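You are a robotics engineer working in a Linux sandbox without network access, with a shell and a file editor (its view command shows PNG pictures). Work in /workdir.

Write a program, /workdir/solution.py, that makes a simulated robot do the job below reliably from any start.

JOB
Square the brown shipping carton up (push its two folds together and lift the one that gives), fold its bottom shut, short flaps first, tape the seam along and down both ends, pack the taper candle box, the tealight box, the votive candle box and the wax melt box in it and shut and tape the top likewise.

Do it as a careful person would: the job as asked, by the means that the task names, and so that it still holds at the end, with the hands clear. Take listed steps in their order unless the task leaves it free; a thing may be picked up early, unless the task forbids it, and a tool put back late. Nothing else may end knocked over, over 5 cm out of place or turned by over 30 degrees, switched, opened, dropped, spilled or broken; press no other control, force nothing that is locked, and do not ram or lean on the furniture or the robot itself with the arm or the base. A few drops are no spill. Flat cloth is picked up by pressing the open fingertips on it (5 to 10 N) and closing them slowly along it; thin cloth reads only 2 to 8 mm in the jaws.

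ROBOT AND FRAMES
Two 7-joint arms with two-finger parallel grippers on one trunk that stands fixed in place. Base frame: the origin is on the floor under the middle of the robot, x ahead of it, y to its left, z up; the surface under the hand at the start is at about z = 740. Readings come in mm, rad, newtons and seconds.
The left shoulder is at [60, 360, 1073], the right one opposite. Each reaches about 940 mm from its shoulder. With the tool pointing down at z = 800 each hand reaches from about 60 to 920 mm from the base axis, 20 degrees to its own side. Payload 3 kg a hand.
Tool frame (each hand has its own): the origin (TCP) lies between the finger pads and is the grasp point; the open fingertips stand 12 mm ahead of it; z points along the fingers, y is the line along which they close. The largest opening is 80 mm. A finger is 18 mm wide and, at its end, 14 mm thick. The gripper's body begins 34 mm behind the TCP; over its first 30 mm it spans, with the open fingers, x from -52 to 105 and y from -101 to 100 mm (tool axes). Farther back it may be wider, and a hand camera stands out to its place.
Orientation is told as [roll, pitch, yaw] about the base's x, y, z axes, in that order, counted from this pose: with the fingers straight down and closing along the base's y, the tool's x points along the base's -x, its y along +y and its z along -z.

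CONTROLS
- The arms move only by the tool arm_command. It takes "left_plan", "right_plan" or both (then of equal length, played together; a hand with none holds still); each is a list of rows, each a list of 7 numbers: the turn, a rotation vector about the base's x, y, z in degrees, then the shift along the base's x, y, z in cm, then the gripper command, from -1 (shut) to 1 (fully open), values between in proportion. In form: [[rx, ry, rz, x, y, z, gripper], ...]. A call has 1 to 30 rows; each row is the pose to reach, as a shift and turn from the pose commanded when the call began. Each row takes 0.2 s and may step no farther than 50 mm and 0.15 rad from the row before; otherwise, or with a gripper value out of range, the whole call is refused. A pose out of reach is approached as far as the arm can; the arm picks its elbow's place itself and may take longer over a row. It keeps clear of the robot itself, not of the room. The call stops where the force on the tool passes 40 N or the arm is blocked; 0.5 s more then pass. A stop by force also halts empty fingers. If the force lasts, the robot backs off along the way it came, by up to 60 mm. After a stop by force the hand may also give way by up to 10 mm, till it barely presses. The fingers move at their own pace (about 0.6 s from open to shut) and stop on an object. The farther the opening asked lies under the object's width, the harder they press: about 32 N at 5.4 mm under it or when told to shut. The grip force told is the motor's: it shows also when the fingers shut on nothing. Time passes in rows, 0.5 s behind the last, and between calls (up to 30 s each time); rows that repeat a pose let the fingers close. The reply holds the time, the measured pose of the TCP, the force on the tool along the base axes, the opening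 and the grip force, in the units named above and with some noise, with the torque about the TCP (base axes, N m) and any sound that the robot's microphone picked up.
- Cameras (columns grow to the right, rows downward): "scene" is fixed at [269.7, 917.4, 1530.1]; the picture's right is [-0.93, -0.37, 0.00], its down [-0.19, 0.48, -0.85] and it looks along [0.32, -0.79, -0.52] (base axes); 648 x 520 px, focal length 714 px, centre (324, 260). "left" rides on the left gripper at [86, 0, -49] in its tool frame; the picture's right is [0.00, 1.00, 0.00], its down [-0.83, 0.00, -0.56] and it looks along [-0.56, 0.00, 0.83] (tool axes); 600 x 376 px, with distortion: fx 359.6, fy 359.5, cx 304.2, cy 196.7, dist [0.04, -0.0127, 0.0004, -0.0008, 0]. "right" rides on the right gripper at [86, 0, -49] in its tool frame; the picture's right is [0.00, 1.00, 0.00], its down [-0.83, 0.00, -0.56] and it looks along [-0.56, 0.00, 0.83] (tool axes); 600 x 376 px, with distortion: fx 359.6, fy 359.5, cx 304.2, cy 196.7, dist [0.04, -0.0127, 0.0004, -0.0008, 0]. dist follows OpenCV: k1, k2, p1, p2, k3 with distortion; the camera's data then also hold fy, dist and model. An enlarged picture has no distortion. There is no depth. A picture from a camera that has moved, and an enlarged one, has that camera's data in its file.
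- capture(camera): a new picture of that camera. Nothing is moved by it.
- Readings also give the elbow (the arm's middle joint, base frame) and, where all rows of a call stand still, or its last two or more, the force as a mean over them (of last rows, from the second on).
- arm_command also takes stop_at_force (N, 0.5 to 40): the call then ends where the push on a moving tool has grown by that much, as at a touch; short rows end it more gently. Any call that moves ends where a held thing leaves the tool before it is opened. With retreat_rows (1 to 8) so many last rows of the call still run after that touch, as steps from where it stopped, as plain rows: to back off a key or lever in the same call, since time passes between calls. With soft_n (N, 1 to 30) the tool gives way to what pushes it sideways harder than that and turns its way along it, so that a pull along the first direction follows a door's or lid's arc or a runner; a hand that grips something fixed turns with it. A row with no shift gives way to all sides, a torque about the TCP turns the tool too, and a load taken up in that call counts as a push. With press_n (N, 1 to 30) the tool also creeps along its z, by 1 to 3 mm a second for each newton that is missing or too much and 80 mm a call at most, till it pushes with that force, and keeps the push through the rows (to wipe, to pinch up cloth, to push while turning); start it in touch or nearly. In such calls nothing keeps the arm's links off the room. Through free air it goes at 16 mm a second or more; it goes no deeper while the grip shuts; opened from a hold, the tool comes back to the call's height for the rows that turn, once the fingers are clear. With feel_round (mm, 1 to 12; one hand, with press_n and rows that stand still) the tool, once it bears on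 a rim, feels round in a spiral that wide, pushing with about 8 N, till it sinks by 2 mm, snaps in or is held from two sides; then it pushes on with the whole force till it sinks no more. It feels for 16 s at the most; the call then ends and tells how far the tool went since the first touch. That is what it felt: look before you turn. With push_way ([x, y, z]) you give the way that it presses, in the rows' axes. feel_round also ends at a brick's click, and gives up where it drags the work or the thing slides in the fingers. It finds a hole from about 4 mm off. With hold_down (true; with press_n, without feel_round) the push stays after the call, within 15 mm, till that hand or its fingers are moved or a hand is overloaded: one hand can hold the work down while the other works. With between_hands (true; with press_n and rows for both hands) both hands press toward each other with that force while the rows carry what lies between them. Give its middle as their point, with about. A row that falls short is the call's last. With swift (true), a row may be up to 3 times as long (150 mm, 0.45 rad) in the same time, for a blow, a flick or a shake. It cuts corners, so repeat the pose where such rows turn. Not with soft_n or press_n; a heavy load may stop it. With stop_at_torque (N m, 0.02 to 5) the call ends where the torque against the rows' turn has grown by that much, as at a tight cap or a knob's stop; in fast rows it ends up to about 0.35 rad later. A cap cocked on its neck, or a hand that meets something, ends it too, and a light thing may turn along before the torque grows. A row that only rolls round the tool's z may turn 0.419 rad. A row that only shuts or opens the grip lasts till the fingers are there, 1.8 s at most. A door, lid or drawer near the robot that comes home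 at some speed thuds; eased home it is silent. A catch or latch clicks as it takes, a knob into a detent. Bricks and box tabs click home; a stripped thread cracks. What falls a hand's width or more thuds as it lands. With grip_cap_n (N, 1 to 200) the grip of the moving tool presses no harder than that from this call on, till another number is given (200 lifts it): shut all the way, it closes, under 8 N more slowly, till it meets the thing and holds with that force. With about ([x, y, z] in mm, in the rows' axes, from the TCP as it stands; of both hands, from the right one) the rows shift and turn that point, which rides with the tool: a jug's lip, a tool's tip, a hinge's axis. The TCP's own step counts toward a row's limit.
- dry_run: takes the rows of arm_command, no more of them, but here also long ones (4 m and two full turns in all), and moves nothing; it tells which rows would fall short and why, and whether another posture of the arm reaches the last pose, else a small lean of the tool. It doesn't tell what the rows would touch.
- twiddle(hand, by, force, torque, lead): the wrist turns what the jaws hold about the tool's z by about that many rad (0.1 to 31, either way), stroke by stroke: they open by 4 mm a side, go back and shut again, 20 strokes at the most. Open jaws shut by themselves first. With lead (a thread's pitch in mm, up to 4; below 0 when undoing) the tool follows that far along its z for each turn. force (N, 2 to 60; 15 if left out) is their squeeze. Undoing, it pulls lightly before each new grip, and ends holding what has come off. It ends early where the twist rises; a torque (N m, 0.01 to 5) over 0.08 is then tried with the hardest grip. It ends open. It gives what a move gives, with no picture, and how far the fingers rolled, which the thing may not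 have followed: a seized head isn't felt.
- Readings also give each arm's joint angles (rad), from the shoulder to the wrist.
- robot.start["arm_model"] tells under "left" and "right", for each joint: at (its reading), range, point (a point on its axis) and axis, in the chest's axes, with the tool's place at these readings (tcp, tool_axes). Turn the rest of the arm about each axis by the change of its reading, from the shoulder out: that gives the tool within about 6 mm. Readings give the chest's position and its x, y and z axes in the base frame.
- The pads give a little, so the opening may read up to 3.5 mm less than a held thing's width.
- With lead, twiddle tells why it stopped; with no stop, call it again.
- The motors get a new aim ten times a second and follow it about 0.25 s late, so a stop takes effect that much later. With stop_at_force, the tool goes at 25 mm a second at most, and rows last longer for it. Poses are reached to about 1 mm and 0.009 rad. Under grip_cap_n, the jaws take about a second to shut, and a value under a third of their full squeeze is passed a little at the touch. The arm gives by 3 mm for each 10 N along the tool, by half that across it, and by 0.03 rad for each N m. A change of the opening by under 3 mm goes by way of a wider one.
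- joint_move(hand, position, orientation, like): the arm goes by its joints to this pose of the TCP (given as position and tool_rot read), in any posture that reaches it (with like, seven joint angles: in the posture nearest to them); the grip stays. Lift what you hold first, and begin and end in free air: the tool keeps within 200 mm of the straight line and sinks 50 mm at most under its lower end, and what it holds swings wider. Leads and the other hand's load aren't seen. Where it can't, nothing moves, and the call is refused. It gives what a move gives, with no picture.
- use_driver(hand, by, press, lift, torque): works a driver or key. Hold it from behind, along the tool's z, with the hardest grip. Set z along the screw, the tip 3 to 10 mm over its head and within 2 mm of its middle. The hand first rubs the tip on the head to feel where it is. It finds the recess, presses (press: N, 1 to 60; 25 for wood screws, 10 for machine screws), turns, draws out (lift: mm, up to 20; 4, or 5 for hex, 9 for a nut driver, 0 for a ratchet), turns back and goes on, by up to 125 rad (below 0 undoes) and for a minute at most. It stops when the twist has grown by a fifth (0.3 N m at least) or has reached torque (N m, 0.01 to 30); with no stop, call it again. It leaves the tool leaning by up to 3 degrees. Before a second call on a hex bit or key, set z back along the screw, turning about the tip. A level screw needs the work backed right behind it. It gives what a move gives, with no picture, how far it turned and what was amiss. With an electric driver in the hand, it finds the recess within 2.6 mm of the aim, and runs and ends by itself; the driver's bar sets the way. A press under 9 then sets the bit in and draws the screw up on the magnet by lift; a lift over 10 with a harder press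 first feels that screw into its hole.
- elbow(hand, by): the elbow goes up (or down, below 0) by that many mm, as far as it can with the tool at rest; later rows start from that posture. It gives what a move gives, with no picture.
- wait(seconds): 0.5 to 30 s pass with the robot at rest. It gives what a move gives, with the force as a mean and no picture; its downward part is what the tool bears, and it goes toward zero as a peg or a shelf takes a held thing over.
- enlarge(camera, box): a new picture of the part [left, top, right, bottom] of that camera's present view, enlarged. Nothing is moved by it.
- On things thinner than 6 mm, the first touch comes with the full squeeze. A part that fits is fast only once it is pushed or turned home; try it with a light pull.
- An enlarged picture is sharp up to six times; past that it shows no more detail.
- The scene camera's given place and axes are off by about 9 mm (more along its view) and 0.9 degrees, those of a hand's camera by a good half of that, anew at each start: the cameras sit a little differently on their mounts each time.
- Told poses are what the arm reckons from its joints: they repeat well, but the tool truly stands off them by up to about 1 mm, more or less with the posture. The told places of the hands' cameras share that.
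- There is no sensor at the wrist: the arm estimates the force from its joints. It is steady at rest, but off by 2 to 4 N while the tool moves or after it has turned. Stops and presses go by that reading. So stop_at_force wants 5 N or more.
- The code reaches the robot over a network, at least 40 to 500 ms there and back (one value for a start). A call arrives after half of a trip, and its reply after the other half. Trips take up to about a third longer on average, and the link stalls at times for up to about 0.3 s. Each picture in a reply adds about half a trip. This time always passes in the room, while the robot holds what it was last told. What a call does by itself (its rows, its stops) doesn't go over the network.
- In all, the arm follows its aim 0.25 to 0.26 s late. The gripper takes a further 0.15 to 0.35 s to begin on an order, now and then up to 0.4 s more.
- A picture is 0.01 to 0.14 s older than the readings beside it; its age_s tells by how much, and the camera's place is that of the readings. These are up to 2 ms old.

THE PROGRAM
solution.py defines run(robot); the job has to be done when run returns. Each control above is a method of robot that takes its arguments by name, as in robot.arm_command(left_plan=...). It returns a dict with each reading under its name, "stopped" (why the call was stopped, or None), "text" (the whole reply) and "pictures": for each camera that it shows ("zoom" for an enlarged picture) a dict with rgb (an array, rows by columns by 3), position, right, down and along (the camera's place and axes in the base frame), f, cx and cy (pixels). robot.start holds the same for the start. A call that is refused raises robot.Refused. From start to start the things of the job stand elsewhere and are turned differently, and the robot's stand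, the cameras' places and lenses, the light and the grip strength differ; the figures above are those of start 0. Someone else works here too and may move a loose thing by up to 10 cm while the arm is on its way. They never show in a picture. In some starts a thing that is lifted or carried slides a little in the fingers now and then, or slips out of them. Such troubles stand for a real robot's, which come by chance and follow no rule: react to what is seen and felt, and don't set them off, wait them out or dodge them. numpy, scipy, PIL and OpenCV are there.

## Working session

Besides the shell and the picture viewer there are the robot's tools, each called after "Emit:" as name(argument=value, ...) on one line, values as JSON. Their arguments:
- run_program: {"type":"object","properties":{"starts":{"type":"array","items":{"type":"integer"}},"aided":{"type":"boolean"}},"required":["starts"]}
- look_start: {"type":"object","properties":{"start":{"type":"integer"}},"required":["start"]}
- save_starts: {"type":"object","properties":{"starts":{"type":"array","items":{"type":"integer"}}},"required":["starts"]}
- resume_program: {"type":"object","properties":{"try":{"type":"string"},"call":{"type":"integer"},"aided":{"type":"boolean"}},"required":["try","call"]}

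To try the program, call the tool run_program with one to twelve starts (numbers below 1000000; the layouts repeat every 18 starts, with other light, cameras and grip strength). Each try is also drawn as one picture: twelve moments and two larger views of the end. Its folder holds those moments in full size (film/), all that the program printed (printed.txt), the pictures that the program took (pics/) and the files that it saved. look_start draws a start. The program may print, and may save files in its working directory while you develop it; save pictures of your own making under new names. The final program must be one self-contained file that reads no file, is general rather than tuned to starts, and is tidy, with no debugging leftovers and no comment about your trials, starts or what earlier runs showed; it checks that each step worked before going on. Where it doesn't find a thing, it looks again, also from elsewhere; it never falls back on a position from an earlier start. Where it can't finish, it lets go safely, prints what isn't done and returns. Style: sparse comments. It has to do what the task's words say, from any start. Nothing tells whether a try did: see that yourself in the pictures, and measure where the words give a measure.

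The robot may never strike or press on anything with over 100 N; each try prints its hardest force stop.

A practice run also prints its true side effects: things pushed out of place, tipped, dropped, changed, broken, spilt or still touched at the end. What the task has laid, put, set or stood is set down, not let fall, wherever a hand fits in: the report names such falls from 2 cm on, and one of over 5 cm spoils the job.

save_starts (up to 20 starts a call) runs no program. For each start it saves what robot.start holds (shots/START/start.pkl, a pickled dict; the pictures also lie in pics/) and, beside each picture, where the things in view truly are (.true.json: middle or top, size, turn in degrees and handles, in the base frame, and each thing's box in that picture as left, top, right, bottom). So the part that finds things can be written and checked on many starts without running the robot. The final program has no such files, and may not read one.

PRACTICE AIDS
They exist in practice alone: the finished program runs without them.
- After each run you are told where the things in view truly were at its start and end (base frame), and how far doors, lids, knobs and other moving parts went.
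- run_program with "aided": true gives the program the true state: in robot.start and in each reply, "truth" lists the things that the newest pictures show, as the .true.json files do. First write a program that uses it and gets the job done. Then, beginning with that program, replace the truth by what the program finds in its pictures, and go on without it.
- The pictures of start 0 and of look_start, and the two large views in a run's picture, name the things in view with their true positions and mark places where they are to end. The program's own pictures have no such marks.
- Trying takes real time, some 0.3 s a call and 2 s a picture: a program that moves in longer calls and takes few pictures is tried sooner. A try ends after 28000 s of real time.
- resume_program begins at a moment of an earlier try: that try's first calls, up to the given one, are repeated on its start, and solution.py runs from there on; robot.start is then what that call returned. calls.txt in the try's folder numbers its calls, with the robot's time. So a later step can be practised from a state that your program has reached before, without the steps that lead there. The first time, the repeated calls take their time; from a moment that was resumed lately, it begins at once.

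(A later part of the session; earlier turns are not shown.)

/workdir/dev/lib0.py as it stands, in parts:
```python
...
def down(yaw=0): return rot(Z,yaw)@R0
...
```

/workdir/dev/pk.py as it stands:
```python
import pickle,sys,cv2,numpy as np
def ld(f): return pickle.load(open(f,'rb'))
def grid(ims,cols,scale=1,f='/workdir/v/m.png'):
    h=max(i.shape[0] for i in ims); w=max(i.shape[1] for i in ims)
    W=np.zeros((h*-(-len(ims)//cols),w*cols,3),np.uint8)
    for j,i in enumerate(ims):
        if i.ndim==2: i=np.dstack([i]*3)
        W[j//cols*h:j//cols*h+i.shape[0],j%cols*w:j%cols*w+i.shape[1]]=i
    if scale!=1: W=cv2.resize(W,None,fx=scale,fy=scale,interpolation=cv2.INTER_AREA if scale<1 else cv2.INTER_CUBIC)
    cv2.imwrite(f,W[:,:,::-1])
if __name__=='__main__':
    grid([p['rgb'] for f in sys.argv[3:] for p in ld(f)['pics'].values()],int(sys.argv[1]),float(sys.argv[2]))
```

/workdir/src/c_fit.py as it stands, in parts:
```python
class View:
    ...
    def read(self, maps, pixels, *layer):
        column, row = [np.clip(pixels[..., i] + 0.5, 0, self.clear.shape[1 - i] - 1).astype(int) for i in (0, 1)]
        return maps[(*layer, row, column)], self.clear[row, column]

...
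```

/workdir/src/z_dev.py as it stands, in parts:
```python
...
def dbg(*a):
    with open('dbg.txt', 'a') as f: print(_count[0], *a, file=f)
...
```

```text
truly, at the start (base frame, mm): brown shipping carton middle [396.0, 19.0, 742.0], turned -81.0 degrees; taper candle box middle [392.0, -411.0, 753.0], turned -147.0 degrees; brown shipping carton inside top [352.0, 12.0, 828.0], turned -81.0 degrees; tealight box middle [688.0, -182.0, 757.0], turned -116.0 degrees; votive candle box middle [737.0, -352.0, 761.0], turned 109.0 degrees; wax melt box middle [525.0, -518.0, 754.0], turned 88.0 degrees; brown shipping carton left top flap middle [480.0, 67.0, 749.0], turned to 0.0 degrees (shut 90.0, open 0.0); brown shipping carton front top flap middle [489.0, 33.0, 742.0], turned to 0.0 degrees (shut 90.0, open 0.0); brown shipping carton left wall middle [391.0, 54.0, 749.0], turned to 2.0 degrees (shut 90.0, open 0.0); brown shipping carton left bottom flap middle [302.0, 40.0, 749.0], turned to 0.0 degrees (shut 90.0, open 0.0); brown shipping carton right wall middle [427.0, -184.0, 745.0], turned to 2.0 degrees (shut 90.0, open 0.0); brown shipping carton right top flap middle [516.0, -170.0, 745.0], turned to -0.0 degrees (shut 90.0, open 0.0); brown shipping carton front bottom flap middle [304.0, 5.0, 742.0], turned to 0.0 degrees (shut 90.0, open 0.0); red tape gun middle [684.0, 223.0, 769.0], turned -84.0 degrees; brown shipping carton back wall middle [422.0, -149.0, 752.0], turned to 178.0 degrees (shut 90.0, open 0.0); brown shipping carton back top flap middle [515.0, -135.0, 752.0], turned to 0.0 degrees (shut 90.0, open 0.0)
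truly, at the end (base frame, mm): brown shipping carton middle [429.0, 79.0, 876.0], turned -163.0 degrees; taper candle box middle [392.0, -411.0, 753.0], turned -147.0 degrees; tealight box middle [688.0, -182.0, 757.0], turned -116.0 degrees; votive candle box middle [737.0, -352.0, 761.0], turned 109.0 degrees; wax melt box middle [525.0, -518.0, 754.0], turned 88.0 degrees; brown shipping carton back bottom flap middle [471.0, -58.0, 959.0], turned to 43.4 degrees (shut 90.0, open 0.0); red tape gun middle [684.0, 377.0, 769.0], turned -121.0 degrees; brown shipping carton back wall middle [480.0, -87.0, 876.0], turned to 90.4 degrees (shut 90.0, open 0.0); brown shipping carton right bottom flap middle [380.0, -27.0, 925.0], turned to 87.1 degrees (shut 90.0, open 0.0); brown shipping carton back top flap middle [480.0, -86.0, 783.0], turned to 1.2 degrees (shut 90.0, open 0.0); brown shipping carton front bottom flap middle [437.0, 55.0, 962.0], turned to 36.9 degrees (shut 90.0, open 0.0); brown shipping carton right wall middle [338.0, -40.0, 876.0], turned to 89.6 degrees (shut 90.0, open 0.0); brown shipping carton left wall middle [571.0, 32.0, 876.0], turned to 89.6 degrees (shut 90.0, open 0.0); brown shipping carton right top flap middle [338.0, -40.0, 787.0], turned to 0.0 degrees (shut 90.0, open 0.0)
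truly, parts that move: brown shipping carton left top flap turns from 90 (shut) to 0 (open) degrees: 0 at the start, 0 to 1.5 on the way, 1.3 at the end; brown shipping carton front top flap turns from 90 (shut) to 0 (open) degrees: 0 at the start, -0.5 to 1 on the way, 1 at the end; brown shipping carton left wall turns from 90 (shut) to 0 (open) degrees: 2 at the start, 2 to 132.9 on the way, 89.6 at the end; brown shipping carton left bottom flap turns from 90 (shut) to 0 (open) degrees: 0 at the start, 0 to 122.3 on the way, 86.5 at the end; brown shipping carton right wall turns from 90 (shut) to 0 (open) degrees: 2 at the start, 2 to 89.9 on the way, 89.6 at the end; brown shipping carton right top flap turns from 90 (shut) to 0 (open) degrees: -0 at the start, -0 to -0 on the way, 0 at the end; brown shipping carton front bottom flap turns from 90 (shut) to 0 (open) degrees: 0 at the start, -1.5 to 48.1 on the way, 36.9 at the end; brown shipping carton back wall turns from 90 (shut) to 0 (open) degrees: 178 at the start, 47.1 to 178 on the way, 90.4 at the end
Folding and taping the bottom: dev drop.

start 38: the program ran to its end; ended at 2038 s after 956 calls; force stops 0; side effects: none; picture: runs/064_start38/film.png
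truly, at the start (base frame, mm): brown shipping carton middle [530.0, 55.0, 742.0], turned -90.0 degrees; taper candle box middle [435.0, -343.0, 753.0], turned 113.0 degrees; brown shipping carton inside top [485.0, 55.0, 828.0], turned -90.0 degrees; tealight box middle [583.0, -304.0, 757.0], turned -93.0 degrees; votive candle box middle [837.0, -135.0, 761.0], turned -135.0 degrees; wax melt box middle [704.0, -440.0, 754.0], turned 137.0 degrees; brown shipping carton left wall middle [530.0, 90.0, 749.0], turned to 2.0 degrees (shut 90.0, open 0.0); brown shipping carton left top flap middle [620.0, 90.0, 749.0], turned to 0.0 degrees (shut 90.0, open 0.0); red tape gun middle [754.0, 221.0, 769.0], turned -80.0 degrees; brown shipping carton front top flap middle [624.0, 55.0, 742.0], turned to 0.0 degrees (shut 90.0, open 0.0); brown shipping carton left bottom flap middle [440.0, 90.0, 749.0], turned to 0.0 degrees (shut 90.0, open 0.0); brown shipping carton right bottom flap middle [440.0, -150.0, 745.0], turned to -0.0 degrees (shut 90.0, open 0.0); brown shipping carton right wall middle [530.0, -150.0, 745.0], turned to 2.0 degrees (shut 90.0, open 0.0); brown shipping carton front bottom flap middle [436.0, 55.0, 742.0], turned to 0.0 degrees (shut 90.0, open 0.0); brown shipping carton back bottom flap middle [436.0, -115.0, 752.0], turned to 0.0 degrees (shut 90.0, open 0.0); brown shipping carton back wall middle [530.0, -115.0, 752.0], turned to 178.0 degrees (shut 90.0, open 0.0)
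truly, at the end (base frame, mm): brown shipping carton middle [450.0, 105.0, 792.0], turned 21.0 degrees; brown shipping carton back top flap middle [498.0, -16.0, 843.0], turned to 90.3 degrees (shut 90.0, open 0.0); brown shipping carton back wall middle [513.0, -57.0, 792.0], turned to 90.7 degrees (shut 90.0, open 0.0); brown shipping carton left top flap middle [408.0, -3.0, 839.0], turned to 90.0 degrees (shut 90.0, open 0.0); brown shipping carton right top flap middle [556.0, 51.0, 839.0], turned to 90.0 degrees (shut 90.0, open 0.0); brown shipping carton left wall middle [368.0, -19.0, 792.0], turned to 89.3 degrees (shut 90.0, open 0.0); brown shipping carton front top flap middle [465.0, 65.0, 843.0], turned to 90.2 degrees (shut 90.0, open 0.0)
truly, parts that move: brown shipping carton left wall turns from 90 (shut) to 0 (open) degrees: 2 at the start, 2 to 135 on the way, 89.3 at the end; brown shipping carton left top flap turns from 90 (shut) to 0 (open) degrees: 0 at the start, 0 to 103.8 on the way, 90 at the end; brown shipping carton front top flap turns from 90 (shut) to 0 (open) degrees: 0 at the start, -0.1 to 90.3 on the way, 90.2 at the end; brown shipping carton left bottom flap turns from 90 (shut) to 0 (open) degrees: 0 at the start, 0 to 121.5 on the way, 89.7 at the end; brown shipping carton right bottom flap turns from 90 (shut) to 0 (open) degrees: -0 at the start, -0 to 119.8 on the way, 89.7 at the end; brown shipping carton right wall turns from 90 (shut) to 0 (open) degrees: 2 at the start, 2 to 89.9 on the way, 89.3 at the end; brown shipping carton front bottom flap turns from 90 (shut) to 0 (open) degrees: 0 at the start, -1.5 to 90.3 on the way, 90 at the end; brown shipping carton back bottom flap turns from 90 (shut) to 0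 (open) degrees: 0 at the start, -2.9 to 90.3 on the way, 90 at the end
Folding and taping the bottom: dev drop.
Folding and taping the top: dev drop.

start 39: the program ran to its end; ended at 912 s after 418 calls; force stops 0; side effects: none; picture: runs/064_start39/film.png
truly, at the start (base frame, mm): brown shipping carton middle [562.0, 153.0, 742.0], turned -105.0 degrees; taper candle box middle [600.0, -254.0, 753.0], turned 5.0 degrees; brown shipping carton inside top [519.0, 165.0, 828.0], turned -105.0 degrees; tealight box middle [705.0, -76.0, 757.0], turned -89.0 degrees; votive candle box middle [773.0, -277.0, 761.0], turned -140.0 degrees; wax melt box middle [841.0, -57.0, 754.0], turned -128.0 degrees; brown shipping carton left bottom flap middle [484.0, 210.0, 749.0], turned to 0.0 degrees (shut 90.0, open 0.0); brown shipping carton left wall middle [571.0, 187.0, 749.0], turned to 2.0 degrees (shut 90.0, open 0.0); brown shipping carton front bottom flap middle [471.0, 177.0, 742.0], turned to 0.0 degrees (shut 90.0, open 0.0); brown shipping carton right top flap middle [597.0, -68.0, 745.0], turned to -0.0 degrees (shut 90.0, open 0.0); brown shipping carton back top flap middle [609.0, -35.0, 752.0], turned to 0.0 degrees (shut 90.0, open 0.0); brown shipping carton left top flap middle [658.0, 164.0, 749.0], turned to 0.0 degrees (shut 90.0, open 0.0); brown shipping carton front top flap middle [652.0, 129.0, 742.0], turned to 0.0 degrees (shut 90.0, open 0.0); red tape gun middle [766.0, 293.0, 769.0], turned -84.0 degrees; brown shipping carton back wall middle [518.0, -11.0, 752.0], turned to 178.0 degrees (shut 90.0, open 0.0); brown shipping carton back bottom flap middle [428.0, 13.0, 752.0], turned to 0.0 degrees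 (shut 90.0, open 0.0)
truly, at the end (base frame, mm): brown shipping carton middle [473.0, 133.0, 876.0], turned -158.0 degrees; taper candle box middle [600.0, -254.0, 753.0], turned 5.0 degrees; tealight box middle [705.0, -76.0, 757.0], turned -89.0 degrees; votive candle box middle [773.0, -277.0, 761.0], turned -140.0 degrees; wax melt box middle [810.0, -66.0, 754.0], turned -127.0 degrees; brown shipping carton back bottom flap middle [526.0, -1.0, 958.0], turned to 43.6 degrees (shut 90.0, open 0.0); brown shipping carton back wall middle [537.0, -28.0, 876.0], turned to 90.4 degrees (shut 90.0, open 0.0); brown shipping carton front bottom flap middle [482.0, 109.0, 962.0], turned to 37.1 degrees (shut 90.0, open 0.0); brown shipping carton right wall middle [392.0, 7.0, 876.0], turned to 89.6 degrees (shut 90.0, open 0.0); brown shipping carton back top flap middle [536.0, -27.0, 783.0], turned to 1.2 degrees (shut 90.0, open 0.0); brown shipping carton left wall middle [618.0, 98.0, 876.0], turned to 89.6 degrees (shut 90.0, open 0.0); brown shipping carton front top flap middle [473.0, 133.0, 783.0], turned to 0.9 degrees (shut 90.0, open 0.0)
truly, parts that move: brown shipping carton left bottom flap turns from 90 (shut) to 0 (open) degrees: 0 at the start, 0 to 122 on the way, 86.5 at the end; brown shipping carton left wall turns from 90 (shut) to 0 (open) degrees: 2 at the start, 2 to 135 on the way, 89.6 at the end; brown shipping carton front bottom flap turns from 90 (shut) to 0 (open) degrees: 0 at the start, -1.5 to 47.9 on the way, 37.1 at the end; brown shipping carton right top flap turns from 90 (shut) to 0 (open) degrees: -0 at the start, -0 to -0 on the way, 0 at the end; brown shipping carton back top flap turns from 90 (shut) to 0 (open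) degrees: 0 at the start, -0.2 to 3.1 on the way, 1.2 at the end; brown shipping carton left top flap turns from 90 (shut) to 0 (open) degrees: 0 at the start, 0 to 1.2 on the way, 0.9 at the end; brown shipping carton front top flap turns from 90 (shut) to 0 (open) degrees: 0 at the start, -0.6 to 0.9 on the way, 0.9 at the end; brown shipping carton back wall turns from 90 (shut) to 0 (open) degrees: 178 at the start, 45 to 178 on the way, 90.4 at the end
Folding and taping the bottom: dev drop.
Folding and taping the bottom: the tape gun was not found.
Folding and taping the bottom: stopped in row 12 (right hand): the arm was blocked (forearm on something outside); the commanded pose is now the measured one.
Folding and taping the bottom: the tape gun was not found.
Not done: folding and taping the bottom; putting the tape gun down; turning the carton over; packing the taper candle box; packing the tealight box; packing the votive candle box; packing the wax melt box; folding and taping the top; putting the tape gun back; taking the hands away.

start 40: the program ran to its end; ended at 2755 s after 1102 calls; force stops 0; side effects: none; picture: runs/064_start40/film.png
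truly, at the start (base frame, mm): brown shipping carton middle [530.0, 105.0, 742.0], turned -90.0 degrees; taper candle box middle [564.0, -319.0, 753.0], turned 118.0 degrees; brown shipping carton inside top [485.0, 105.0, 828.0], turned -90.0 degrees; tealight box middle [818.0, -17.0, 757.0], turned 93.0 degrees; votive candle box middle [725.0, -66.0, 761.0], turned -173.0 degrees; wax melt box middle [702.0, -293.0, 754.0], turned 58.0 degrees; brown shipping carton left wall middle [530.0, 140.0, 749.0], turned to 2.0 degrees (shut 90.0, open 0.0); brown shipping carton left top flap middle [620.0, 140.0, 749.0], turned to 0.0 degrees (shut 90.0, open 0.0); brown shipping carton left bottom flap middle [440.0, 140.0, 749.0], turned to 0.0 degrees (shut 90.0, open 0.0); brown shipping carton front top flap middle [624.0, 105.0, 742.0], turned to 0.0 degrees (shut 90.0, open 0.0); brown shipping carton front bottom flap middle [436.0, 105.0, 742.0], turned to 0.0 degrees (shut 90.0, open 0.0); red tape gun middle [754.0, 271.0, 769.0], turned -80.0 degrees; brown shipping carton right top flap middle [620.0, -100.0, 745.0], turned to -0.0 degrees (shut 90.0, open 0.0); brown shipping carton right wall middle [530.0, -100.0, 745.0], turned to 2.0 degrees (shut 90.0, open 0.0); brown shipping carton back top flap middle [624.0, -65.0, 752.0], turned to 0.0 degrees (shut 90.0, open 0.0); brown shipping carton back wall middle [530.0, -65.0, 752.0], turned to 178.0 degrees (shut 90.0, open 0.0)
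truly, at the end (base frame, mm): brown shipping carton middle [450.0, 112.0, 792.0], turned 21.0 degrees; brown shipping carton back top flap middle [499.0, -9.0, 843.0], turned to 90.3 degrees (shut 90.0, open 0.0); brown shipping carton back wall middle [515.0, -49.0, 792.0], turned to 90.8 degrees (shut 90.0, open 0.0); brown shipping carton left top flap middle [409.0, 4.0, 839.0], turned to 90.0 degrees (shut 90.0, open 0.0); brown shipping carton right top flap middle [556.0, 60.0, 839.0], turned to 90.0 degrees (shut 90.0, open 0.0); brown shipping carton left wall middle [369.0, -12.0, 792.0], turned to 89.2 degrees (shut 90.0, open 0.0); brown shipping carton front top flap middle [466.0, 72.0, 843.0], turned to 90.2 degrees (shut 90.0, open 0.0)
truly, parts that move: brown shipping carton left wall turns from 90 (shut) to 0 (open) degrees: 2 at the start, 2 to 132.8 on the way, 89.2 at the end; brown shipping carton left top flap turns from 90 (shut) to 0 (open) degrees: 0 at the start, 0 to 103.8 on the way, 90 at the end; brown shipping carton left bottom flap turns from 90 (shut) to 0 (open) degrees: 0 at the start, 0 to 120.7 on the way, 89.7 at the end; brown shipping carton front top flap turns from 90 (shut) to 0 (open) degrees: 0 at the start, 0 to 90.3 on the way, 90.2 at the end; brown shipping carton front bottom flap turns from 90 (shut) to 0 (open) degrees: 0 at the start, -1.5 to 90.3 on the way, 90 at the end; brown shipping carton right top flap turns from 90 (shut) to 0 (open) degrees: -0 at the start, -0 to 110.1 on the way, 90 at the end; brown shipping carton right wall turns from 90 (shut) to 0 (open) degrees: 2 at the start, 2 to 89.9 on the way, 89.2 at the end; brown shipping carton back top flap turns from 90 (shut) to 0 (open) degrees: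 0 at the start, -1.5 to 90.3 on the way, 90.3 at the end
Folding and taping the bottom: dev drop.
Folding and taping the bottom: stopped in row 8 (left hand): the held thing left the tool; the commanded pose is now the measured one.
Folding and taping the top: dev drop.
Folding and taping the top: the tape gun was not found.
Folding and taping the top: the tape gun was not found.

start 42: the program ran to its end; ended at 876 s after 364 calls; force stops 0; side effects: none; picture: runs/064_start42/film.png
truly, at the start (base frame, mm): taper candle box middle [548.0, -289.0, 753.0], turned -166.0 degrees; brown shipping carton inside top [462.0, 99.0, 829.0], turned -87.0 degrees; tealight box middle [738.0, -104.0, 757.0], turned 129.0 degrees; votive candle box middle [769.0, -256.0, 761.0], turned -101.0 degrees; wax melt box middle [524.0, -452.0, 754.0], turned -92.0 degrees; red tape gun middle [683.0, 258.0, 769.0], turned -76.0 degrees; brown shipping carton left top flap middle [594.0, 143.0, 749.0], turned to 0.0 degrees (shut 90.0, open 0.0); brown shipping carton front top flap middle [600.0, 108.0, 742.0], turned to -0.0 degrees (shut 90.0, open 0.0); brown shipping carton left wall middle [504.0, 137.0, 749.0], turned to 2.0 degrees (shut 90.0, open 0.0); brown shipping carton left bottom flap middle [414.0, 132.0, 749.0], turned to 0.0 degrees (shut 90.0, open 0.0); brown shipping carton back top flap middle [610.0, -62.0, 752.0], turned to 0.0 degrees (shut 90.0, open 0.0); brown shipping carton front bottom flap middle [412.0, 96.0, 742.0], turned to -0.0 degrees (shut 90.0, open 0.0); carton leaflet middle [962.0, 85.0, 873.0], turned -84.0 degrees; brown shipping carton back wall middle [516.0, -67.0, 752.0], turned to 178.0 degrees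 (shut 90.0, open 0.0); brown shipping carton right top flap middle [608.0, -97.0, 745.0], turned to -0.0 degrees (shut 90.0, open 0.0); brown shipping carton right wall middle [519.0, -103.0, 745.0], turned to 2.0 degrees (shut 90.0, open 0.0)
truly, at the end (base frame, mm): brown shipping carton middle [448.0, 105.0, 876.0], turned -161.0 degrees; taper candle box middle [548.0, -289.0, 753.0], turned -166.0 degrees; brown shipping carton inside top [476.0, 23.0, 921.0], turned -161.0 degrees; tealight box middle [738.0, -104.0, 757.0], turned 129.0 degrees; votive candle box middle [769.0, -256.0, 761.0], turned -101.0 degrees; wax melt box middle [524.0, -452.0, 754.0], turned -92.0 degrees; brown shipping carton back bottom flap middle [494.0, -32.0, 958.0], turned to 43.5 degrees (shut 90.0, open 0.0); brown shipping carton back wall middle [503.0, -60.0, 876.0], turned to 90.4 degrees (shut 90.0, open 0.0); brown shipping carton right bottom flap middle [401.0, -3.0, 925.0], turned to 87.1 degrees (shut 90.0, open 0.0); brown shipping carton left bottom flap middle [550.0, 48.0, 926.0], turned to 86.7 degrees (shut 90.0, open 0.0); brown shipping carton right wall middle [360.0, -17.0, 876.0], turned to 89.6 degrees (shut 90.0, open 0.0); brown shipping carton back top flap middle [503.0, -59.0, 783.0], turned to 1.1 degrees (shut 90.0, open 0.0); brown shipping carton front bottom flap middle [457.0, 79.0, 961.0], turned to 38.5 degrees (shut 90.0, open 0.0); brown shipping carton left wall middle [591.0, 61.0, 876.0], turned to 89.6 degrees (shut 90.0, open 0.0); brown shipping carton right top flap middle [360.0, -17.0, 787.0], turned to 0.0 degrees (shut 90.0, open 0.0)
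truly, parts that move: brown shipping carton left top flap turns from 90 (shut) to 0 (open) degrees: 0 at the start, 0 to 0 on the way, 0 at the end; brown shipping carton front top flap turns from 90 (shut) to 0 (open) degrees: -0 at the start, -0 to 1.2 on the way, 0.9 at the end; brown shipping carton left wall turns from 90 (shut) to 0 (open) degrees: 2 at the start, 2 to 135 on the way, 89.6 at the end; brown shipping carton left bottom flap turns from 90 (shut) to 0 (open) degrees: 0 at the start, 0 to 119.9 on the way, 86.7 at the end; brown shipping carton back top flap turns from 90 (shut) to 0 (open) degrees: 0 at the start, 0 to 1.4 on the way, 1.1 at the end; brown shipping carton front bottom flap turns from 90 (shut) to 0 (open) degrees: -0 at the start, -1.5 to 47 on the way, 38.5 at the end; brown shipping carton back wall turns from 90 (shut) to 0 (open) degrees: 178 at the start, 45 to 178 on the way, 90.4 at the end; brown shipping carton right top flap turns from 90 (shut) to 0 (open) degrees: -0 at the start, -0 to -0 on the way, 0 at the end
Folding and taping the bottom: dev drop.
Folding and taping the bottom: the tape gun is out of reach.
Folding and taping the bottom: the tape gun is out of reach.
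Folding and taping the bottom: the tape gun is out of reach.
Not done: folding and taping the bottom; putting the tape gun down; turning the carton over; packing the taper candle box; packing the tealight box; packing the votive candle box; packing the wax melt box; folding and taping the top; putting the tape gun back; taking the hands away.
```

```bash
cd /workdir
for s in 30 31 32 34 35; do echo "=== $s"; grep -E "DROP|FAILED|drops|fit_fallen|tip_gun|hang_gun|== draw" runs/064_start$s/dbg.txt | sed 's/the commanded pose is now the measured one//; s/(the readings are from after the stop)//; s/  */ /g' | cut -c1-210; done; tail -3 runs/064_start37/dbg.txt; cat runs/064_start37/printed.txt; tail -2 runs/064_start37/calls.txt; ls runs/064_start33 runs/064_start36 2>&1 | head; free -g | head -2
```

```text
=== 30
0 drops {4: 34, 11: 28, 9: 18}
24 == draw t 60
35 FAILED Failed('stopped in row 15 (right hand): the force on the tool passed its limit at 40 N ; ') ['gather:1613', 'within_reach:1603', 'draw:1590']
205 DROP at [ 731.9 237.9 1157. ] 31.6
207 FAILED Failed('dev drop') ['shut:1150', 'tape:1322']
255 fit_fallen_gun [ 800.1 247.3 -200.1 769.7 0.1 0.5] 0.82 [838.0, 245.0, 769.0] 160.0 0
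262 fit_fallen_gun [800.3 247.3 160.1 769.1 -0.3 0.3] 0.83 [838.0, 245.0, 769.0] 160.0 0
262 == draw t 558
319 fit_fallen_gun [647.9 271.8 159.9 769.1 -0.4 0.1] 0.79 [685.0, 269.0, 769.0] 160.0 0
326 fit_fallen_gun [647.9 271.7 160. 769. -0.3 0.2] 0.80 [685.0, 269.0, 769.0] 160.0 0
326 == hang_gun t 747
383 fit_fallen_gun [ 528.3 449. -100. 769. 0.3 0.3] 0.80
390 fit_fallen_gun [ 528.4 449.2 -100. 769. 0.3 0.2] 0.83 [525.0, 487.0, 769.0] -100.0 0
611 DROP at [ 482.8 -18.4 1000. ] 49.9
613 FAILED Failed('dev drop') ['pack:1667', '<genexpr>:1667', 'lower_in:1643', 'travel:309']
736 DROP at [ 728.5 247.6 1046.7] 28.5
738 FAILED Failed('dev drop') ['shut:1150', 'tape:1322']
787 fit_fallen_gun [ 794.7 248.5 -172.1 769.4 0. 0.5] 0.83 [829.0, 264.0, 769.0] -172.0 0
794 fit_fallen_gun [ 794.7 248.5 -172.1 769.1 -0.3 0.4] 0.83 [829.0, 264.0, 769.0] -172.0 0
794 == draw t 1840
849 fit_fallen_gun [ 669.8 297.5 -172.2 769.3 0.1 0.3] 0.80 [704.0, 313.0, 769.0] -172.0 0
856 fit_fallen_gun [ 669.7 297.6 -172.3 769.1 -0.2 0.1] 0.82 [704.0, 313.0, 769.0] -172.0 0
856 == hang_gun t 1999
912 fit_fallen_gun [ 527.9 451. -100. 769.4 0.2 0.4] 0.82 [525.0, 490.0, 769.0] -100.0 0
919 fit_fallen_gun [ 528. 451.3 -100. 769.2 0.2 0.3] 0.84 [525.0, 490.0, 769.0] -100.0 0
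=== 31
0 drops {4: 277, 11: 37, 9: 12}
24 == draw t 58
49 == draw t 102
276 DROP at [ 811.7 226.4 1088. ] 21.1
278 FAILED Failed('dev drop') ['shut:1150', 'tape:1350', 'return_gun:1281']
348 fit_fallen_gun [ 685. -458.9 -61.5 711.9 57.4 134.7] 0.41
349 FAILED Failed('stopped in row 18 (right hand): the force on the tool passed its limit at 40 N (hand on the other arm); ') ['put_gun_back:1294', 'fetch_gun:1370', 'fallen_gun:826', 'look_at:714', 'travel:309
395 fit_fallen_gun [ 879.7 171.3 -123.3 766.3 -3.7 177.9] 0.56
402 fit_fallen_gun [ 691.5 -476.3 -65.6 699.5 52.5 135.8] 0.42 [908.0, 197.0, 767.0] -123.0 176
402 FAILED Failed('the tape gun was not found') ['put_gun_back:1294', 'fetch_gun:1370', 'fallen_gun:829']
448 fit_fallen_gun [ 879.7 171.1 -123.1 766.2 -3.7 178.1] 0.56
455 fit_fallen_gun [ 879.4 170.6 -122.9 767.5 -3.2 178. ] 0.56 [908.0, 197.0, 767.0] -123.0 176
455 == draw t 1035
464 FAILED Failed('stopped in row 10 (left hand): the force on the tool passed its limit at 40 N ; ') ['put_gun_back:1294', 'fetch_gun:1376', 'slide_gun:1444', 'draw:1590']
517 fit_fallen_gun [ 843.4 176.3 -127.2 768.5 -2.3 180.1] 0.48 [871.0, 202.0, 767.0] -123.0 176
524 fit_fallen_gun [ 842.2 175.7 -122.6 768.3 -3.3 178.5] 0.55 [871.0, 202.0, 767.0] -123.0 176
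524 == draw t 1190
583 fit_fallen_gun [ 679.9 -459.8 -63.5 706.9 57.8 141.7] 0.46 [759.0, 297.0, 767.0] -129.0 176
584 FAILED Failed('stopped in row 19 (left hand): the force on the tool passed its limit at 60 N (hand on the other arm); ') ['put_gun_back:1294', 'fetch_gun:1370', 'fallen_gun:826', 'look_at:714', 'travel:309'
=== 32
0 drops {4: 31, 11: 280}
22 == draw t 58
210 DROP at [ 772.1 244.7 1093.9] 28.0
212 FAILED Failed('dev drop') ['shut:1150', 'tape:1322']
261 fit_fallen_gun [ 861.8 65.3 -141.7 824.6 -20.1 142.8] 0.47
268 fit_fallen_gun [ 875.5 82.1 -139.5 769. -3.3 178.5] 0.60 [909.0, 98.0, 767.0] -139.0 176
268 FAILED OutOfReach('the tape gun is out of reach') ['shut:1150', 'tape:1302', 'fetch_gun:1376', 'slide_gun:1445']
317 fit_fallen_gun [1059.7 146.2 36.1 723.3 14.5 -142.8] 0.43
324 fit_fallen_gun [ 875.4 82.1 -139.5 769.1 -3.4 178.6] 0.58 [909.0, 98.0, 767.0] -139.0 176
324 FAILED OutOfReach('the tape gun is out of reach') ['shut:1150', 'tape:1302', 'fetch_gun:1376', 'slide_gun:1445']
378 fit_fallen_gun [1069.9 28.6 -31.4 666.2 46.6 -181. ] 0.43
381 FAILED Failed('an arm could not reach') ['shut:1150', 'tape:1302', 'fetch_gun:1370', 'fallen_gun:826', 'look_at:714', 'travel:312']
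=== 34
0 drops {4: 27, 11: 45, 7: 33, 9: 14}
24 == draw t 69
207 DROP at [ 755.9 238.1 1105.5] 27.0
209 FAILED Failed('dev drop') ['shut:1150', 'tape:1322']
258 fit_fallen_gun [825.1 263.9 149.3 768.8 -0.2 0.4] 0.85 [862.0, 253.0, 769.0] 149.0 0
265 fit_fallen_gun [825. 263.7 149.4 769.2 -0.2 0.4] 0.86 [862.0, 253.0, 769.0] 149.0 0
265 == draw t 658
324 fit_fallen_gun [647.4 263.4 149.3 769.2 -0.5 0.2] 0.81 [685.0, 252.0, 769.0] 149.0 0
331 fit_fallen_gun [647.5 263.2 149.3 769.3 -0.3 0.3] 0.82 [685.0, 252.0, 769.0] 149.0 0
331 == hang_gun t 878
389 fit_fallen_gun [ 527.8 454.4 -100. 769.9 -0.1 0.2] 0.82 [526.0, 492.0, 769.0] -100.0 0
396 fit_fallen_gun [528. 454.4 -99.9 770.2 -0. 0.2] 0.83 [526.0, 492.0, 769.0] -100.0 0
574 DROP at [511.1 36.8 940.6] 47.9
576 FAILED Failed('the box slipped out') ['pack:1667', '<genexpr>:1667', 'lower_in:1645', 'set_down:1625', 'check_box:1618']
647 DROP at [ 766.7 -203.9 1000. ] 49.9
649 FAILED Failed('dev drop') ['pack:1667', '<genexpr>:1667', 'lower_in:1643', 'travel:309']
799 DROP at [ 659.1 97.2 1100.5] 26.4
801 FAILED Failed('dev drop') ['shut:1150', 'tape:1322']
852 fit_fallen_gun [798.8 269.4 -33.3 768.9 -3.4 175.5] 0.61 [779.0, 293.0, 767.0] -33.0 176
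859 fit_fallen_gun [803.7 265.7 -33.2 768.8 -3.4 178.1] 0.70 [779.0, 293.0, 767.0] -33.0 176
859 == hang_gun t 2239
915 fit_fallen_gun [ 526.8 452.4 -100. 770.1 0.4 0.2] 0.83 [525.0, 490.0, 769.0] -100.0 0
922 fit_fallen_gun [526.9 452.4 -99.9 770.2 0.4 0.2] 0.85 [525.0, 490.0, 769.0] -100.0 0
953 FAILED Failed('stopped in row 8 (left hand): the held thing left the tool; ') ['shut:1150', 'tape:1322']
981 FAILED Failed('stopped in row 11 (right hand): the arm was blocked (forearm on something outside); ') ['shut:1150', 'tape:1302', 'fetch_gun:1370', 'fallen_gun:820', 'look_at:714', 'travel:309']
1006 FAILED Failed('stopped in row 13 (right hand): the arm was blocked; ') ['shut:1150', 'tape:1302', 'fetch_gun:1370', 'fallen_gun:820', 'look_at:714', 'travel:309']
=== 35
0 drops {4: 268, 11: 25, 7: 19, 9: 32, 10: 16}
187 FAILED Failed('stopped in row 12 (left hand): the held thing left the tool; ') ['shut:1150', 'tape:1322']
236 fit_fallen_gun [746.1 189.6 -85.7 768.3 -0.5 -0.6] 0.81 [735.0, 227.0, 769.0] -86.0 0
243 fit_fallen_gun [746.2 189.6 -85.6 768.3 -0.5 -0.4] 0.82 [735.0, 227.0, 769.0] -86.0 0
411 DROP at [ 516.3 -0.6 1000. ] 47.8
413 FAILED Failed('dev drop') ['pack:1667', '<genexpr>:1667', 'lower_in:1643', 'travel:309']
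490 DROP at [451.6 21.4 975.1] 49.9
492 FAILED Failed('the box slipped out') ['pack:1667', '<genexpr>:1667', 'lower_in:1645', 'set_down:1625', 'check_box:1618']
541 DROP at [ 444.3 -79. 1000. ] 51.8
543 FAILED Failed('dev drop') ['pack:1667', '<genexpr>:1667', 'lower_in:1643', 'travel:309']
589 FAILED Failed('the wax melt box was moved') ['pack:1660', 'confirm:923']
652 FAILED Failed('the wax melt box was not found') ['pack:1656', 'within_reach:1596', 'find:786']
712 FAILED Failed('the wax melt box was not found') ['pack:1656', 'within_reach:1596', 'find:786']
222 C [455.  -4.  17.  90.  44.  86.  35.  87.] 0.78 err [ 0.3  0.4 -0.2 -0. ]
222 == tape t 414
255 fit_fallen_gun [ 674.2  341.  -120.5  769.3   -0.1    0.1] 0.83 [684.0, 377.0, 769.0] -121.0 0
Folding and taping the bottom: dev drop.
261 479.7 s wait
262 480.1 s capture
runs/064_start33:
dbg.txt
log.txt
look_006_survey.pkl
look_010_survey.pkl
look_014_survey.pkl
look_018_survey.pkl
look_022_see_carton.pkl
look_027_confirm.pkl
look_067_see_carton.pkl
               total        used        free      shared  buff/cache   available
Mem:               3           0           2           0           0           3
```

```bash
cd /workdir && ./lg 064 30 28 36 r; awk '$1>=20 && $1<=60' runs/064_start30/dbg.txt | cut -c1-150; echo; ./lg 061 12 28 38 r; echo;  ./lg 064 31 460 464 l; echo; ./lg 064 34 968 981 r;  echo; ./lg 064 34 945 953 l; for s in 33 36 39 40 42; do echo "=== $s"; grep -E "DROP|FAILED|fit_fallen|tip_gun|hang_gun|== draw" runs/064_start$s/dbg.txt | sed 's/the commanded pose is now the measured one//; s/(the readings are from after the stop)//; s/  */ /g' | cut -c1-110; done
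```

```text
28 r [592 -29 781] [0 0 -1.01] [1.5 0.4 -0.6] [0.66 0.68 -0.1 1.9 0.12 0.57 1.5] [273 -206 1267] 9.9
29 r [591 -29 781] [0 0 -1.01] [1.2 0.6 -0.7] [0.66 0.68 -0.1 1.9 0.12 0.57 1.5] [273 -206 1267] 9.9
30 r [591 -28 779] [0 0 -1.01] [0.5 1.2 0.2] [0.65 0.69 -0.1 1.9 0.12 0.56 1.5] [274 -206 1266] 9.9
31 r [592 -28 778] [0 0 -1.01] [-3.4 1.7 6.4] [0.65 0.69 -0.1 1.89 0.12 0.56 1.5] [274 -206 1265] 10.5
35 r [634 -89 779] [0 0 -1.01] [-0.3 0.3 0] [0.55 0.7 -0.1 1.86 0.12 0.58 1.37] [293 -229 1260] 9.9
36 r [635 -89 1019] [0 0 -1.01] [-0.7 -0.3 -2.2] [0.57 0.31 -0.15 1.79 0.05 1.04 1.42] [213 -276 1349] 9.9
24 found taper candle box [ 592.   -28.6 -154.1] [1.  1.4] -0.1
24 == draw t 60
34 press 11 8.8
35 !! stopped in row 15 (right hand): the force on the tool passed its limit at 40 N (the readings are from after the stop); the commanded pose is now
35 FAILED Failed('stopped in row 15 (right hand): the force on the tool passed its limit at 40 N (the readings are from after the stop); the commanded
40 == bringing the boxes within reach t 90
40 == squaring the carton t 90
48 C [510. 183.  89.   2.   0.   0.   0.   0.] 0.86 err [-0.   1.2  0.3  0. ]
57 press 5 3.7

28 r [593 -31 778] [0 0 -1.02] [-1.4 2.8 1.9] [0.64 0.69 -0.09 1.9 0.1 0.56 1.5] [276 -208 1265] 9.2
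32 r [682 -138 778] [0 0 -1.01] [-4.6 6 8.8] [0.44 0.76 -0.1 1.74 0.12 0.64 1.28] [316 -250 1244] 9.2
33 r [682 -141 823] [0 0 -1.02] [-1.5 2.7 -1.1] [0.44 0.67 -0.11 1.77 0.11 0.7 1.29] [300 -257 1269] 9.2
34 r [682 -141 980] [0 0 -1.02] [-1.9 2 -0.9] [0.46 0.42 -0.14 1.73 0.07 1 1.31] [249 -279 1327] 9.2
35 r [614 -221 1004] [-0 -0 0.86] [0.3 0.1 1.2] [0.21 0.14 0.04 2.07 -0 0.92 -0.61] [182 -331 1374] 9.2
36 r [614 -220 1004] [0 -0 0.86] [0.5 0 1.4] [0.21 0.14 0.04 2.07 -0 0.92 -0.61] [183 -331 1374] 9.2
38 r [614 -220 1080] [0 -0 0.86] [1.6 0.2 -0.4] [0.2 0.06 0.04 1.97 -0 1.11 -0.61] [159 -336 1383] 9.2

460 l [883 167 813] [0 0.34 2.92] [-1.6 5.5 2] [-0.12 1.33 0.72 0.89 -0.89 0.81 -2.83] [386 346 1088] 10.1
462 l [883 166 813] [0 0.35 2.92] [-1.1 4.9 6.7] [-0.12 1.33 0.72 0.89 -0.89 0.8 -2.83] [386 346 1087] 10.3
463 l [885 171 812] [-0 0.35 2.91] [-1.8 6.4 14.3] [-0.13 1.34 0.72 0.88 -0.89 0.8 -2.84] [386 347 1085] 9.9
464 l [842 171 812] [-0 0.36 2.91] [-2 6.6 -0.8] [-0.25 1.18 0.72 1.24 -1 0.68 -2.67] [379 386 1136] 10.1

968 r [647 -87 1138] [0 -0.07 2.53] [-1.9 -1.2 -0.7] [0.82 0.34 -0.48 1.47 0.22 1.41 -2.22] [208 -259 1346] 80.0
971 r [593 -229 1098] [0 0.08 0.06] [-4 -1.9 -0.3] [0.88 0.04 -0.65 1.94 0.04 1.25 0.15] [148 -332 1386] 80.0
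972 r [569 -294 1059] [0 0.16 -1.04] [-5.8 -2.9 -0.5] [0.9 -0.08 -0.8 2.15 0.1 1.11 1.1] [127 -371 1392] 80.0
973 r [569 -293 1059] [0 0.16 -1.04] [-5.3 -3.5 -1.2] [0.9 -0.08 -0.8 2.15 0.1 1.11 1.1] [127 -371 1392] 80.0
976 r [569 -293 1080] [0 0.16 -1.04] [-5.4 -3.5 -2.2] [0.9 -0.1 -0.79 2.12 0.08 1.16 1.12] [121 -377 1393] 80.0
977 r [552 -295 1118] [-0 0.07 0.09] [-3.9 -2.4 -0.7] [1 -0.22 -0.81 2.1 -0.16 1.27 0.17] [104 -403 1394] 80.0
978 r [552 -294 1118] [-0 0.07 0.09] [-3.6 -2.6 -0.4] [1 -0.22 -0.81 2.1 -0.16 1.27 0.17] [104 -403 1394] 80.0
981 r [557 -292 1088] [0 -0.07 1.19] [-3.6 -2.4 -0.6] [1.11 -0.29 -0.93 2.22 -0.19 1.07 -0.91] [100 -427 1390] 80.0

946 l [514 530 770] [0 0.48 1.41] [0.2 -1 1.5] [-0.45 0.53 -0 2.18 0.55 0.81 0.49] [267 461 1305] 40.0
947 l [513 530 770] [-0 0.48 1.4] [3 0.4 1.2] [-0.45 0.52 -0 2.19 0.56 0.8 0.48] [267 460 1305] 21.9
950 l [513 530 798] [0 0.49 1.41] [3.1 0.1 -6.1] [-0.44 0.46 -0.02 2.2 0.53 0.86 0.52] [252 453 1320] 21.9
953 l [625 434 805] [0.01 0.48 1.55] [2.9 -1.6 -2.1] [-0.29 0.57 0.06 2 0.62 0.81 0.83] [291 423 1295] 0.0
=== 33
185 DROP at [ 716.6 133.4 1200.5] 29.2
187 FAILED Failed('dev drop') ['shut:1150', 'tape:1322']
=== 36
179 DROP at [ 787.9 160.8 1193.4] 30.5
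181 FAILED Failed('dev drop') ['shut:1150', 'tape:1322']
230 fit_fallen_gun [826.2 -65.7 55.3 770. 0.4 0.2] 0.80
=== 39
22 == draw t 60
207 DROP at [ 745.5 281.6 1098.3] 18.7
209 FAILED Failed('dev drop') ['shut:1150', 'tape:1322']
257 fit_fallen_gun [ 827.6 253.3 -137.6 769.4 -3.5 0.1] 0.42 [852.0, 283.0, 767.0] -120.0 176
264 fit_fallen_gun [ 827. 254.9 -120.3 767.9 -3.1 177.9] 0.60 [852.0, 283.0, 767.0] -120.0 176
264 == draw t 522
322 fit_fallen_gun [ 739.7 255.7 -137.4 769.2 -3.5 -0.5] 0.39 [764.0, 284.0, 767.0] -120.0 176
329 fit_fallen_gun [ 739.7 256.4 -139.2 769.3 -2.4 -1.3] 0.38 [764.0, 284.0, 767.0] -120.0 176
329 FAILED Failed('the tape gun was not found') ['shut:1150', 'tape:1302', 'fetch_gun:1370', 'fallen_gun:829']
357 FAILED Failed('stopped in row 12 (right hand): the arm was blocked (forearm on something outside); ') ['sh
408 fit_fallen_gun [ 739.3 256.2 -120.9 768.2 -3.6 178.9] 0.55 [764.0, 284.0, 767.0] -120.0 176
415 fit_fallen_gun [ 739.3 256. -139.3 769. -3.8 -0.9] 0.40 [764.0, 284.0, 767.0] -120.0 176
415 FAILED Failed('the tape gun was not found') ['shut:1150', 'tape:1302', 'fetch_gun:1370', 'fallen_gun:829']
=== 40
22 == draw t 64
209 DROP at [ 726.5 241.4 1107.3] 23.6
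211 FAILED Failed('dev drop') ['shut:1150', 'tape:1322']
259 fit_fallen_gun [ 703.9 368.6 -134.3 769.4 -3.2 177.9] 0.61 [737.0, 388.0, 767.0] -134.0 176
266 fit_fallen_gun [ 703.9 368.5 -134.3 769.3 -3.2 178.1] 0.61 [737.0, 388.0, 767.0] -134.0 176
266 == hang_gun t 622
324 fit_fallen_gun [529.2 458.3 -99.9 770.8 0.2 0.2] 0.81 [527.0, 495.0, 769.0] -100.0 0
331 fit_fallen_gun [ 529.2 458.2 -100. 770.7 0.1 0.2] 0.84 [527.0, 495.0, 769.0] -100.0 0
361 FAILED Failed('stopped in row 8 (left hand): the held thing left the tool; ') ['shut:1150', 'tape:1322']
412 fit_fallen_gun [ 581.5 378.2 -124.4 770.1 0.3 0.1] 0.78 [595.0, 413.0, 769.0] -125.0 0
419 fit_fallen_gun [ 581.5 377.9 -124.5 770.2 0.2 -0. ] 0.80 [595.0, 413.0, 769.0] -125.0 0
759 DROP at [ 717. 133.1 1113.4] 26.2
761 FAILED Failed('dev drop') ['shut:1150', 'tape:1322']
810 fit_fallen_gun [694. 300.6 -44.9 770.4 -3.1 0.4] 0.46 [665.0, 323.0, 767.0] -25.0 176
817 fit_fallen_gun [693.7 300.6 -43.3 770.6 -2.7 0.3] 0.45 [665.0, 323.0, 767.0] -25.0 176
817 FAILED Failed('the tape gun was not found') ['shut:1150', 'tape:1302', 'fetch_gun:1370', 'fallen_gun:829']
863 fit_fallen_gun [696.3 303.8 -40.8 773.9 -2.9 7.6] 0.42 [665.0, 323.0, 767.0] -25.0 176
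870 fit_fallen_gun [704.5 323.1 -21.6 766.5 6.5 111.5] 0.47 [665.0, 323.0, 767.0] -25.0 176
870 FAILED Failed('the tape gun was not found') ['shut:1150', 'tape:1302', 'fetch_gun:1370', 'fallen_gun:829']
920 fit_fallen_gun [706.8 330.3 -27.7 769.3 -14.2 -61.4] 0.48 [665.0, 323.0, 767.0] -25.0 176
927 fit_fallen_gun [693.7 299.4 -25. 769.4 -3.1 178.4] 0.64 [665.0, 323.0, 767.0] -25.0 176
927 == hang_gun t 2319
984 fit_fallen_gun [ 529.3 455.8 -100.1 770.4 0.2 0.3] 0.82 [527.0, 493.0, 769.0] -100.0 0
991 fit_fallen_gun [ 529.3 455.9 -100.1 770.3 0.2 0.3] 0.85 [527.0, 493.0, 769.0] -100.0 0
=== 42
191 DROP at [ 687.3 178.9 1165.6] 24.8
193 FAILED Failed('dev drop') ['shut:1150', 'tape:1322']
242 fit_fallen_gun [825.2 -3.5 109.4 769.8 -0.9 1.3] 0.74
249 fit_fallen_gun [825.4 -3.8 107.7 769.6 0.1 1. ] 0.78 [846.0, -35.0, 769.0] 108.0 0
249 FAILED OutOfReach('the tape gun is out of reach') ['shut:1150', 'tape:1302', 'fetch_gun:1376', 'slide_gun:
298 fit_fallen_gun [825.3 -3.8 107.8 769.9 0.2 1.2] 0.78
305 fit_fallen_gun [825.3 -3.6 107.7 769.7 0.1 1. ] 0.79 [846.0, -35.0, 769.0] 108.0 0
305 FAILED OutOfReach('the tape gun is out of reach') ['shut:1150', 'tape:1302', 'fetch_gun:1376', 'slide_gun:
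352 fit_fallen_gun [825.4 -3.3 111.1 769.7 -1.5 1. ] 0.69
359 fit_fallen_gun [825.3 -3.8 107.7 769.8 0.1 1. ] 0.79 [846.0, -35.0, 769.0] 108.0 0
359 FAILED OutOfReach('the tape gun is out of reach') ['shut:1150', 'tape:1302', 'fetch_gun:1376', 'slide_gun:
```

```bash
cd /workdir && grep -E "^3[1-5] r" runs/064_start30/log.txt | cut -c1-90; grep -E "^(29|3[0-2]) r" runs/061_start12/log.txt | cut -c1-90; sed -n 33,36p runs/064_start30/calls.txt; python3 - <<'E'
import sys,glob,re; sys.path.insert(0,'dev')
from pk import *
for f in sorted(glob.glob('runs/064_start30/look_0[0-5]*.pkl')):
    t=ld(f)['truth']; print(f[-22:],[(k[:5],t[k]['centre'],t[k]['yaw']) for k in ('taper candle box','C') if k in t])
for d in sorted(glob.glob('runs/06[0-4]*')):
    L=open(d+'/log.txt').read().split('\n')
    for l in open(d+'/dbg.txt'):
        if ' press 11 ' in l:
            n=int(l.split()[0]); out=[]
            for h in 'lr':
                rows=[re.findall(r'\[[^\]]*\]',x) for x in L if x.startswith((f'{n} {h}',f'{n+1} {h}'))]
                if eval(rows[0][0])[2]<900: print(d[5:],l.split()[-1],h,*[r[0].replace('.0','')+r[2] for r in rows])
E
```

```text
31 r [592.0, -28.0, 778.0] [0.0, 0.0, -1.01] [-3.4, 1.7, 6.4] [0.65, 0.69, -0.1, 1.89, 0.1
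32 r [592.0, -28.0, 778.0] [0.0, 0.0, -1.01] [-4.6, 0.8, 9.0] [0.65, 0.69, -0.1, 1.89, 0.1
33 r [592.0, -28.0, 778.0] [0.0, 0.0, -1.01] [-4.7, 0.9, 8.9] [0.65, 0.69, -0.1, 1.89, 0.1
34 r [592.0, -28.0, 778.0] [0.0, 0.0, -1.01] [-5.6, 0.5, 11.2] [0.65, 0.69, -0.1, 1.89, 0.
35 r [634.0, -89.0, 779.0] [0.0, 0.0, -1.01] [-0.3, 0.3, 0.0] [0.55, 0.7, -0.1, 1.86, 0.12
29 r [593.0, -31.0, 778.0] [0.0, 0.0, -1.02] [-3.3, 1.6, 6.2] [0.64, 0.69, -0.09, 1.89, 0.
30 r [593.0, -31.0, 778.0] [0.0, 0.0, -1.02] [-4.1, 0.9, 8.7] [0.64, 0.69, -0.09, 1.89, 0.
31 r [593.0, -31.0, 778.0] [0.0, 0.0, -1.02] [-5.4, 0.4, 10.7] [0.64, 0.69, -0.09, 1.89, 0
32 r [682.0, -138.0, 778.0] [0.0, 0.0, -1.01] [-4.6, 6.0, 8.8] [0.44, 0.76, -0.1, 1.74, 0.
33 76.7 s arm_command
34 78.0 s arm_command
35 81.7 s arm_command
36 85.0 s arm_command
30/look_007_survey.pkl [('taper', [591.0, -30.0, 753.0], 26.0), ('C', [510.0, 182.0, 742.0], 89.0)]
30/look_011_survey.pkl [('taper', [591.0, -30.0, 753.0], 26.0), ('C', [510.0, 182.0, 742.0], 89.0)]
30/look_015_survey.pkl [('taper', [591.0, -30.0, 753.0], 26.0), ('C', [510.0, 182.0, 742.0], 89.0)]
30/look_019_survey.pkl [('taper', [591.0, -30.0, 753.0], 26.0), ('C', [510.0, 182.0, 742.0], 89.0)]
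rt30/look_024_find.pkl [('taper', [591.0, -30.0, 753.0], 26.0), ('C', [510.0, 182.0, 742.0], 89.0)]
0/look_027_confirm.pkl [('taper', [591.0, -30.0, 753.0], 26.0), ('C', [510.0, 182.0, 742.0], 89.0)]
ook_048_see_carton.pkl [('taper', [632.0, -89.0, 753.0], 26.0), ('C', [510.0, 182.0, 742.0], 89.0)]
0/look_052_confirm.pkl [('taper', [632.0, -89.0, 753.0], 26.0), ('C', [510.0, 182.0, 742.0], 89.0)]
060_start13 9.4 r [893, -246, 796][-3.7, 2.3, 12.4] [855, -244, 796][3.9, 5.0, 12.4]
060_start14 8.7 r [886, -46, 790][-3.9, -2.4, 21.7] [789, -44, 790][7.5, 2.0, 21.9]
060_start16 9.2 r [855, 6, 789][-5.3, 0.3, 11.1] [805, -63, 790][-3.0, 5.1, 9.4]
060_start16 8.9 r [922, -226, 796][-7.9, 0.3, 16.4] [843, -226, 796][1.3, 0.6, 17.6]
060_start4 8.0 r [822, -15, 790][-6.2, -5.9, 17.7] [824, -154, 790][1.2, 8.1, 16.2]
061_start11 9.7 r [890, -164, 789][-4.7, -1.8, 12.4] [841, -272, 789][1.4, 4.4, 10.7]
061_start12 7.5 r [593, -31, 778][-5.4, 0.4, 10.7] [682, -138, 778][-4.6, 6.0, 8.8]
062_start21 9.3 r [847, -56, 783][-5.4, -4.8, 24.2] [818, -54, 783][2.6, -0.1, 23.5]
062_start23 8.7 r [888, -179, 789][-6.2, -7.4, 16.1] [849, -178, 789][1.1, -5.5, 15.7]
062_start25 9.4 r [814, -27, 789][-6.3, 0.0, 13.1] [796, -36, 789][-0.2, 1.8, 10.2]
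062_start28 6.7 r [618, -507, 780][-8.0, 0.0, 8.7] [610, -508, 780][-1.5, -1.2, 6.6]
063_start13 10.4 r [893, -245, 796][-5.4, 1.5, 14.4] [856, -245, 796][5.2, 2.9, 13.4]
063_start2 7.1 r [663, -516, 780][14.5, 5.4, 15.8] [664, -478, 780][17.9, 1.6, 15.1]
063_start5 7.2 r [889, -179, 790][-7.3, -3.6, 9.9] [850, -178, 790][-1.9, 0.2, 8.9]
063_start7 8.8 r [814, -28, 789][-6.7, -0.5, 14.1] [796, -38, 789][1.2, 1.4, 12.3]
064_start30 8.8 r [592, -28, 778][-5.6, 0.5, 11.2] [634, -89, 779][-0.3, 0.3, 0.0]
064_start30 10.3 l [802, 248, 811][-3.7, 5.3, 14.3] [653, 272, 811][1.8, 2.0, 14.5]
064_start30 8.4 l [795, 247, 811][-3.6, -1.2, 10.7] [672, 297, 811][3.9, -3.6, 12.5]
064_start31 11.0 r [872, -97, 789][-6.5, -5.5, 12.1] [843, -155, 789][-0.3, -0.9, 10.8]
064_start31 10.8 r [894, -243, 796][-8.6, -6.1, 20.1] [858, -273, 796][6.9, -3.3, 19.5]
064_start31 7.2 l [885, 171, 812][-1.8, 6.4, 14.3] [842, 171, 812][-2.0, 6.6, -0.8]
064_start31 8.5 l [847, 173, 812][-3.0, 5.3, 10.0] [724, 276, 813][3.4, 7.0, 10.5]
064_start32 9.4 r [886, -47, 790][-3.0, -2.8, 16.1] [788, -46, 790][12.0, 1.7, 13.6]
064_start34 10.2 r [856, 5, 789][-0.1, -2.4, 17.2] [806, -62, 790][6.9, 3.4, 17.2]
064_start34 11.7 l [826, 264, 810][-8.0, 0.0, 14.5] [654, 263, 810][1.6, -1.5, 14.9]
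064_start38 9.7 l [764, 20, 810][-4.0, 2.8, 12.9] [682, 177, 810][2.0, -2.7, 11.3]
064_start39 11.5 r [848, -56, 782][-8.4, 2.1, 26.9] [820, -65, 782][3.9, 8.2, 23.3]
064_start39 8.7 l [828, 254, 811][-1.8, -5.9, 12.5] [730, 254, 810][3.0, -7.1, 11.5]
064_start40 10.4 r [822, -14, 789][1.7, -1.4, 14.8] [823, -158, 789][2.4, 2.6, 13.5]
```

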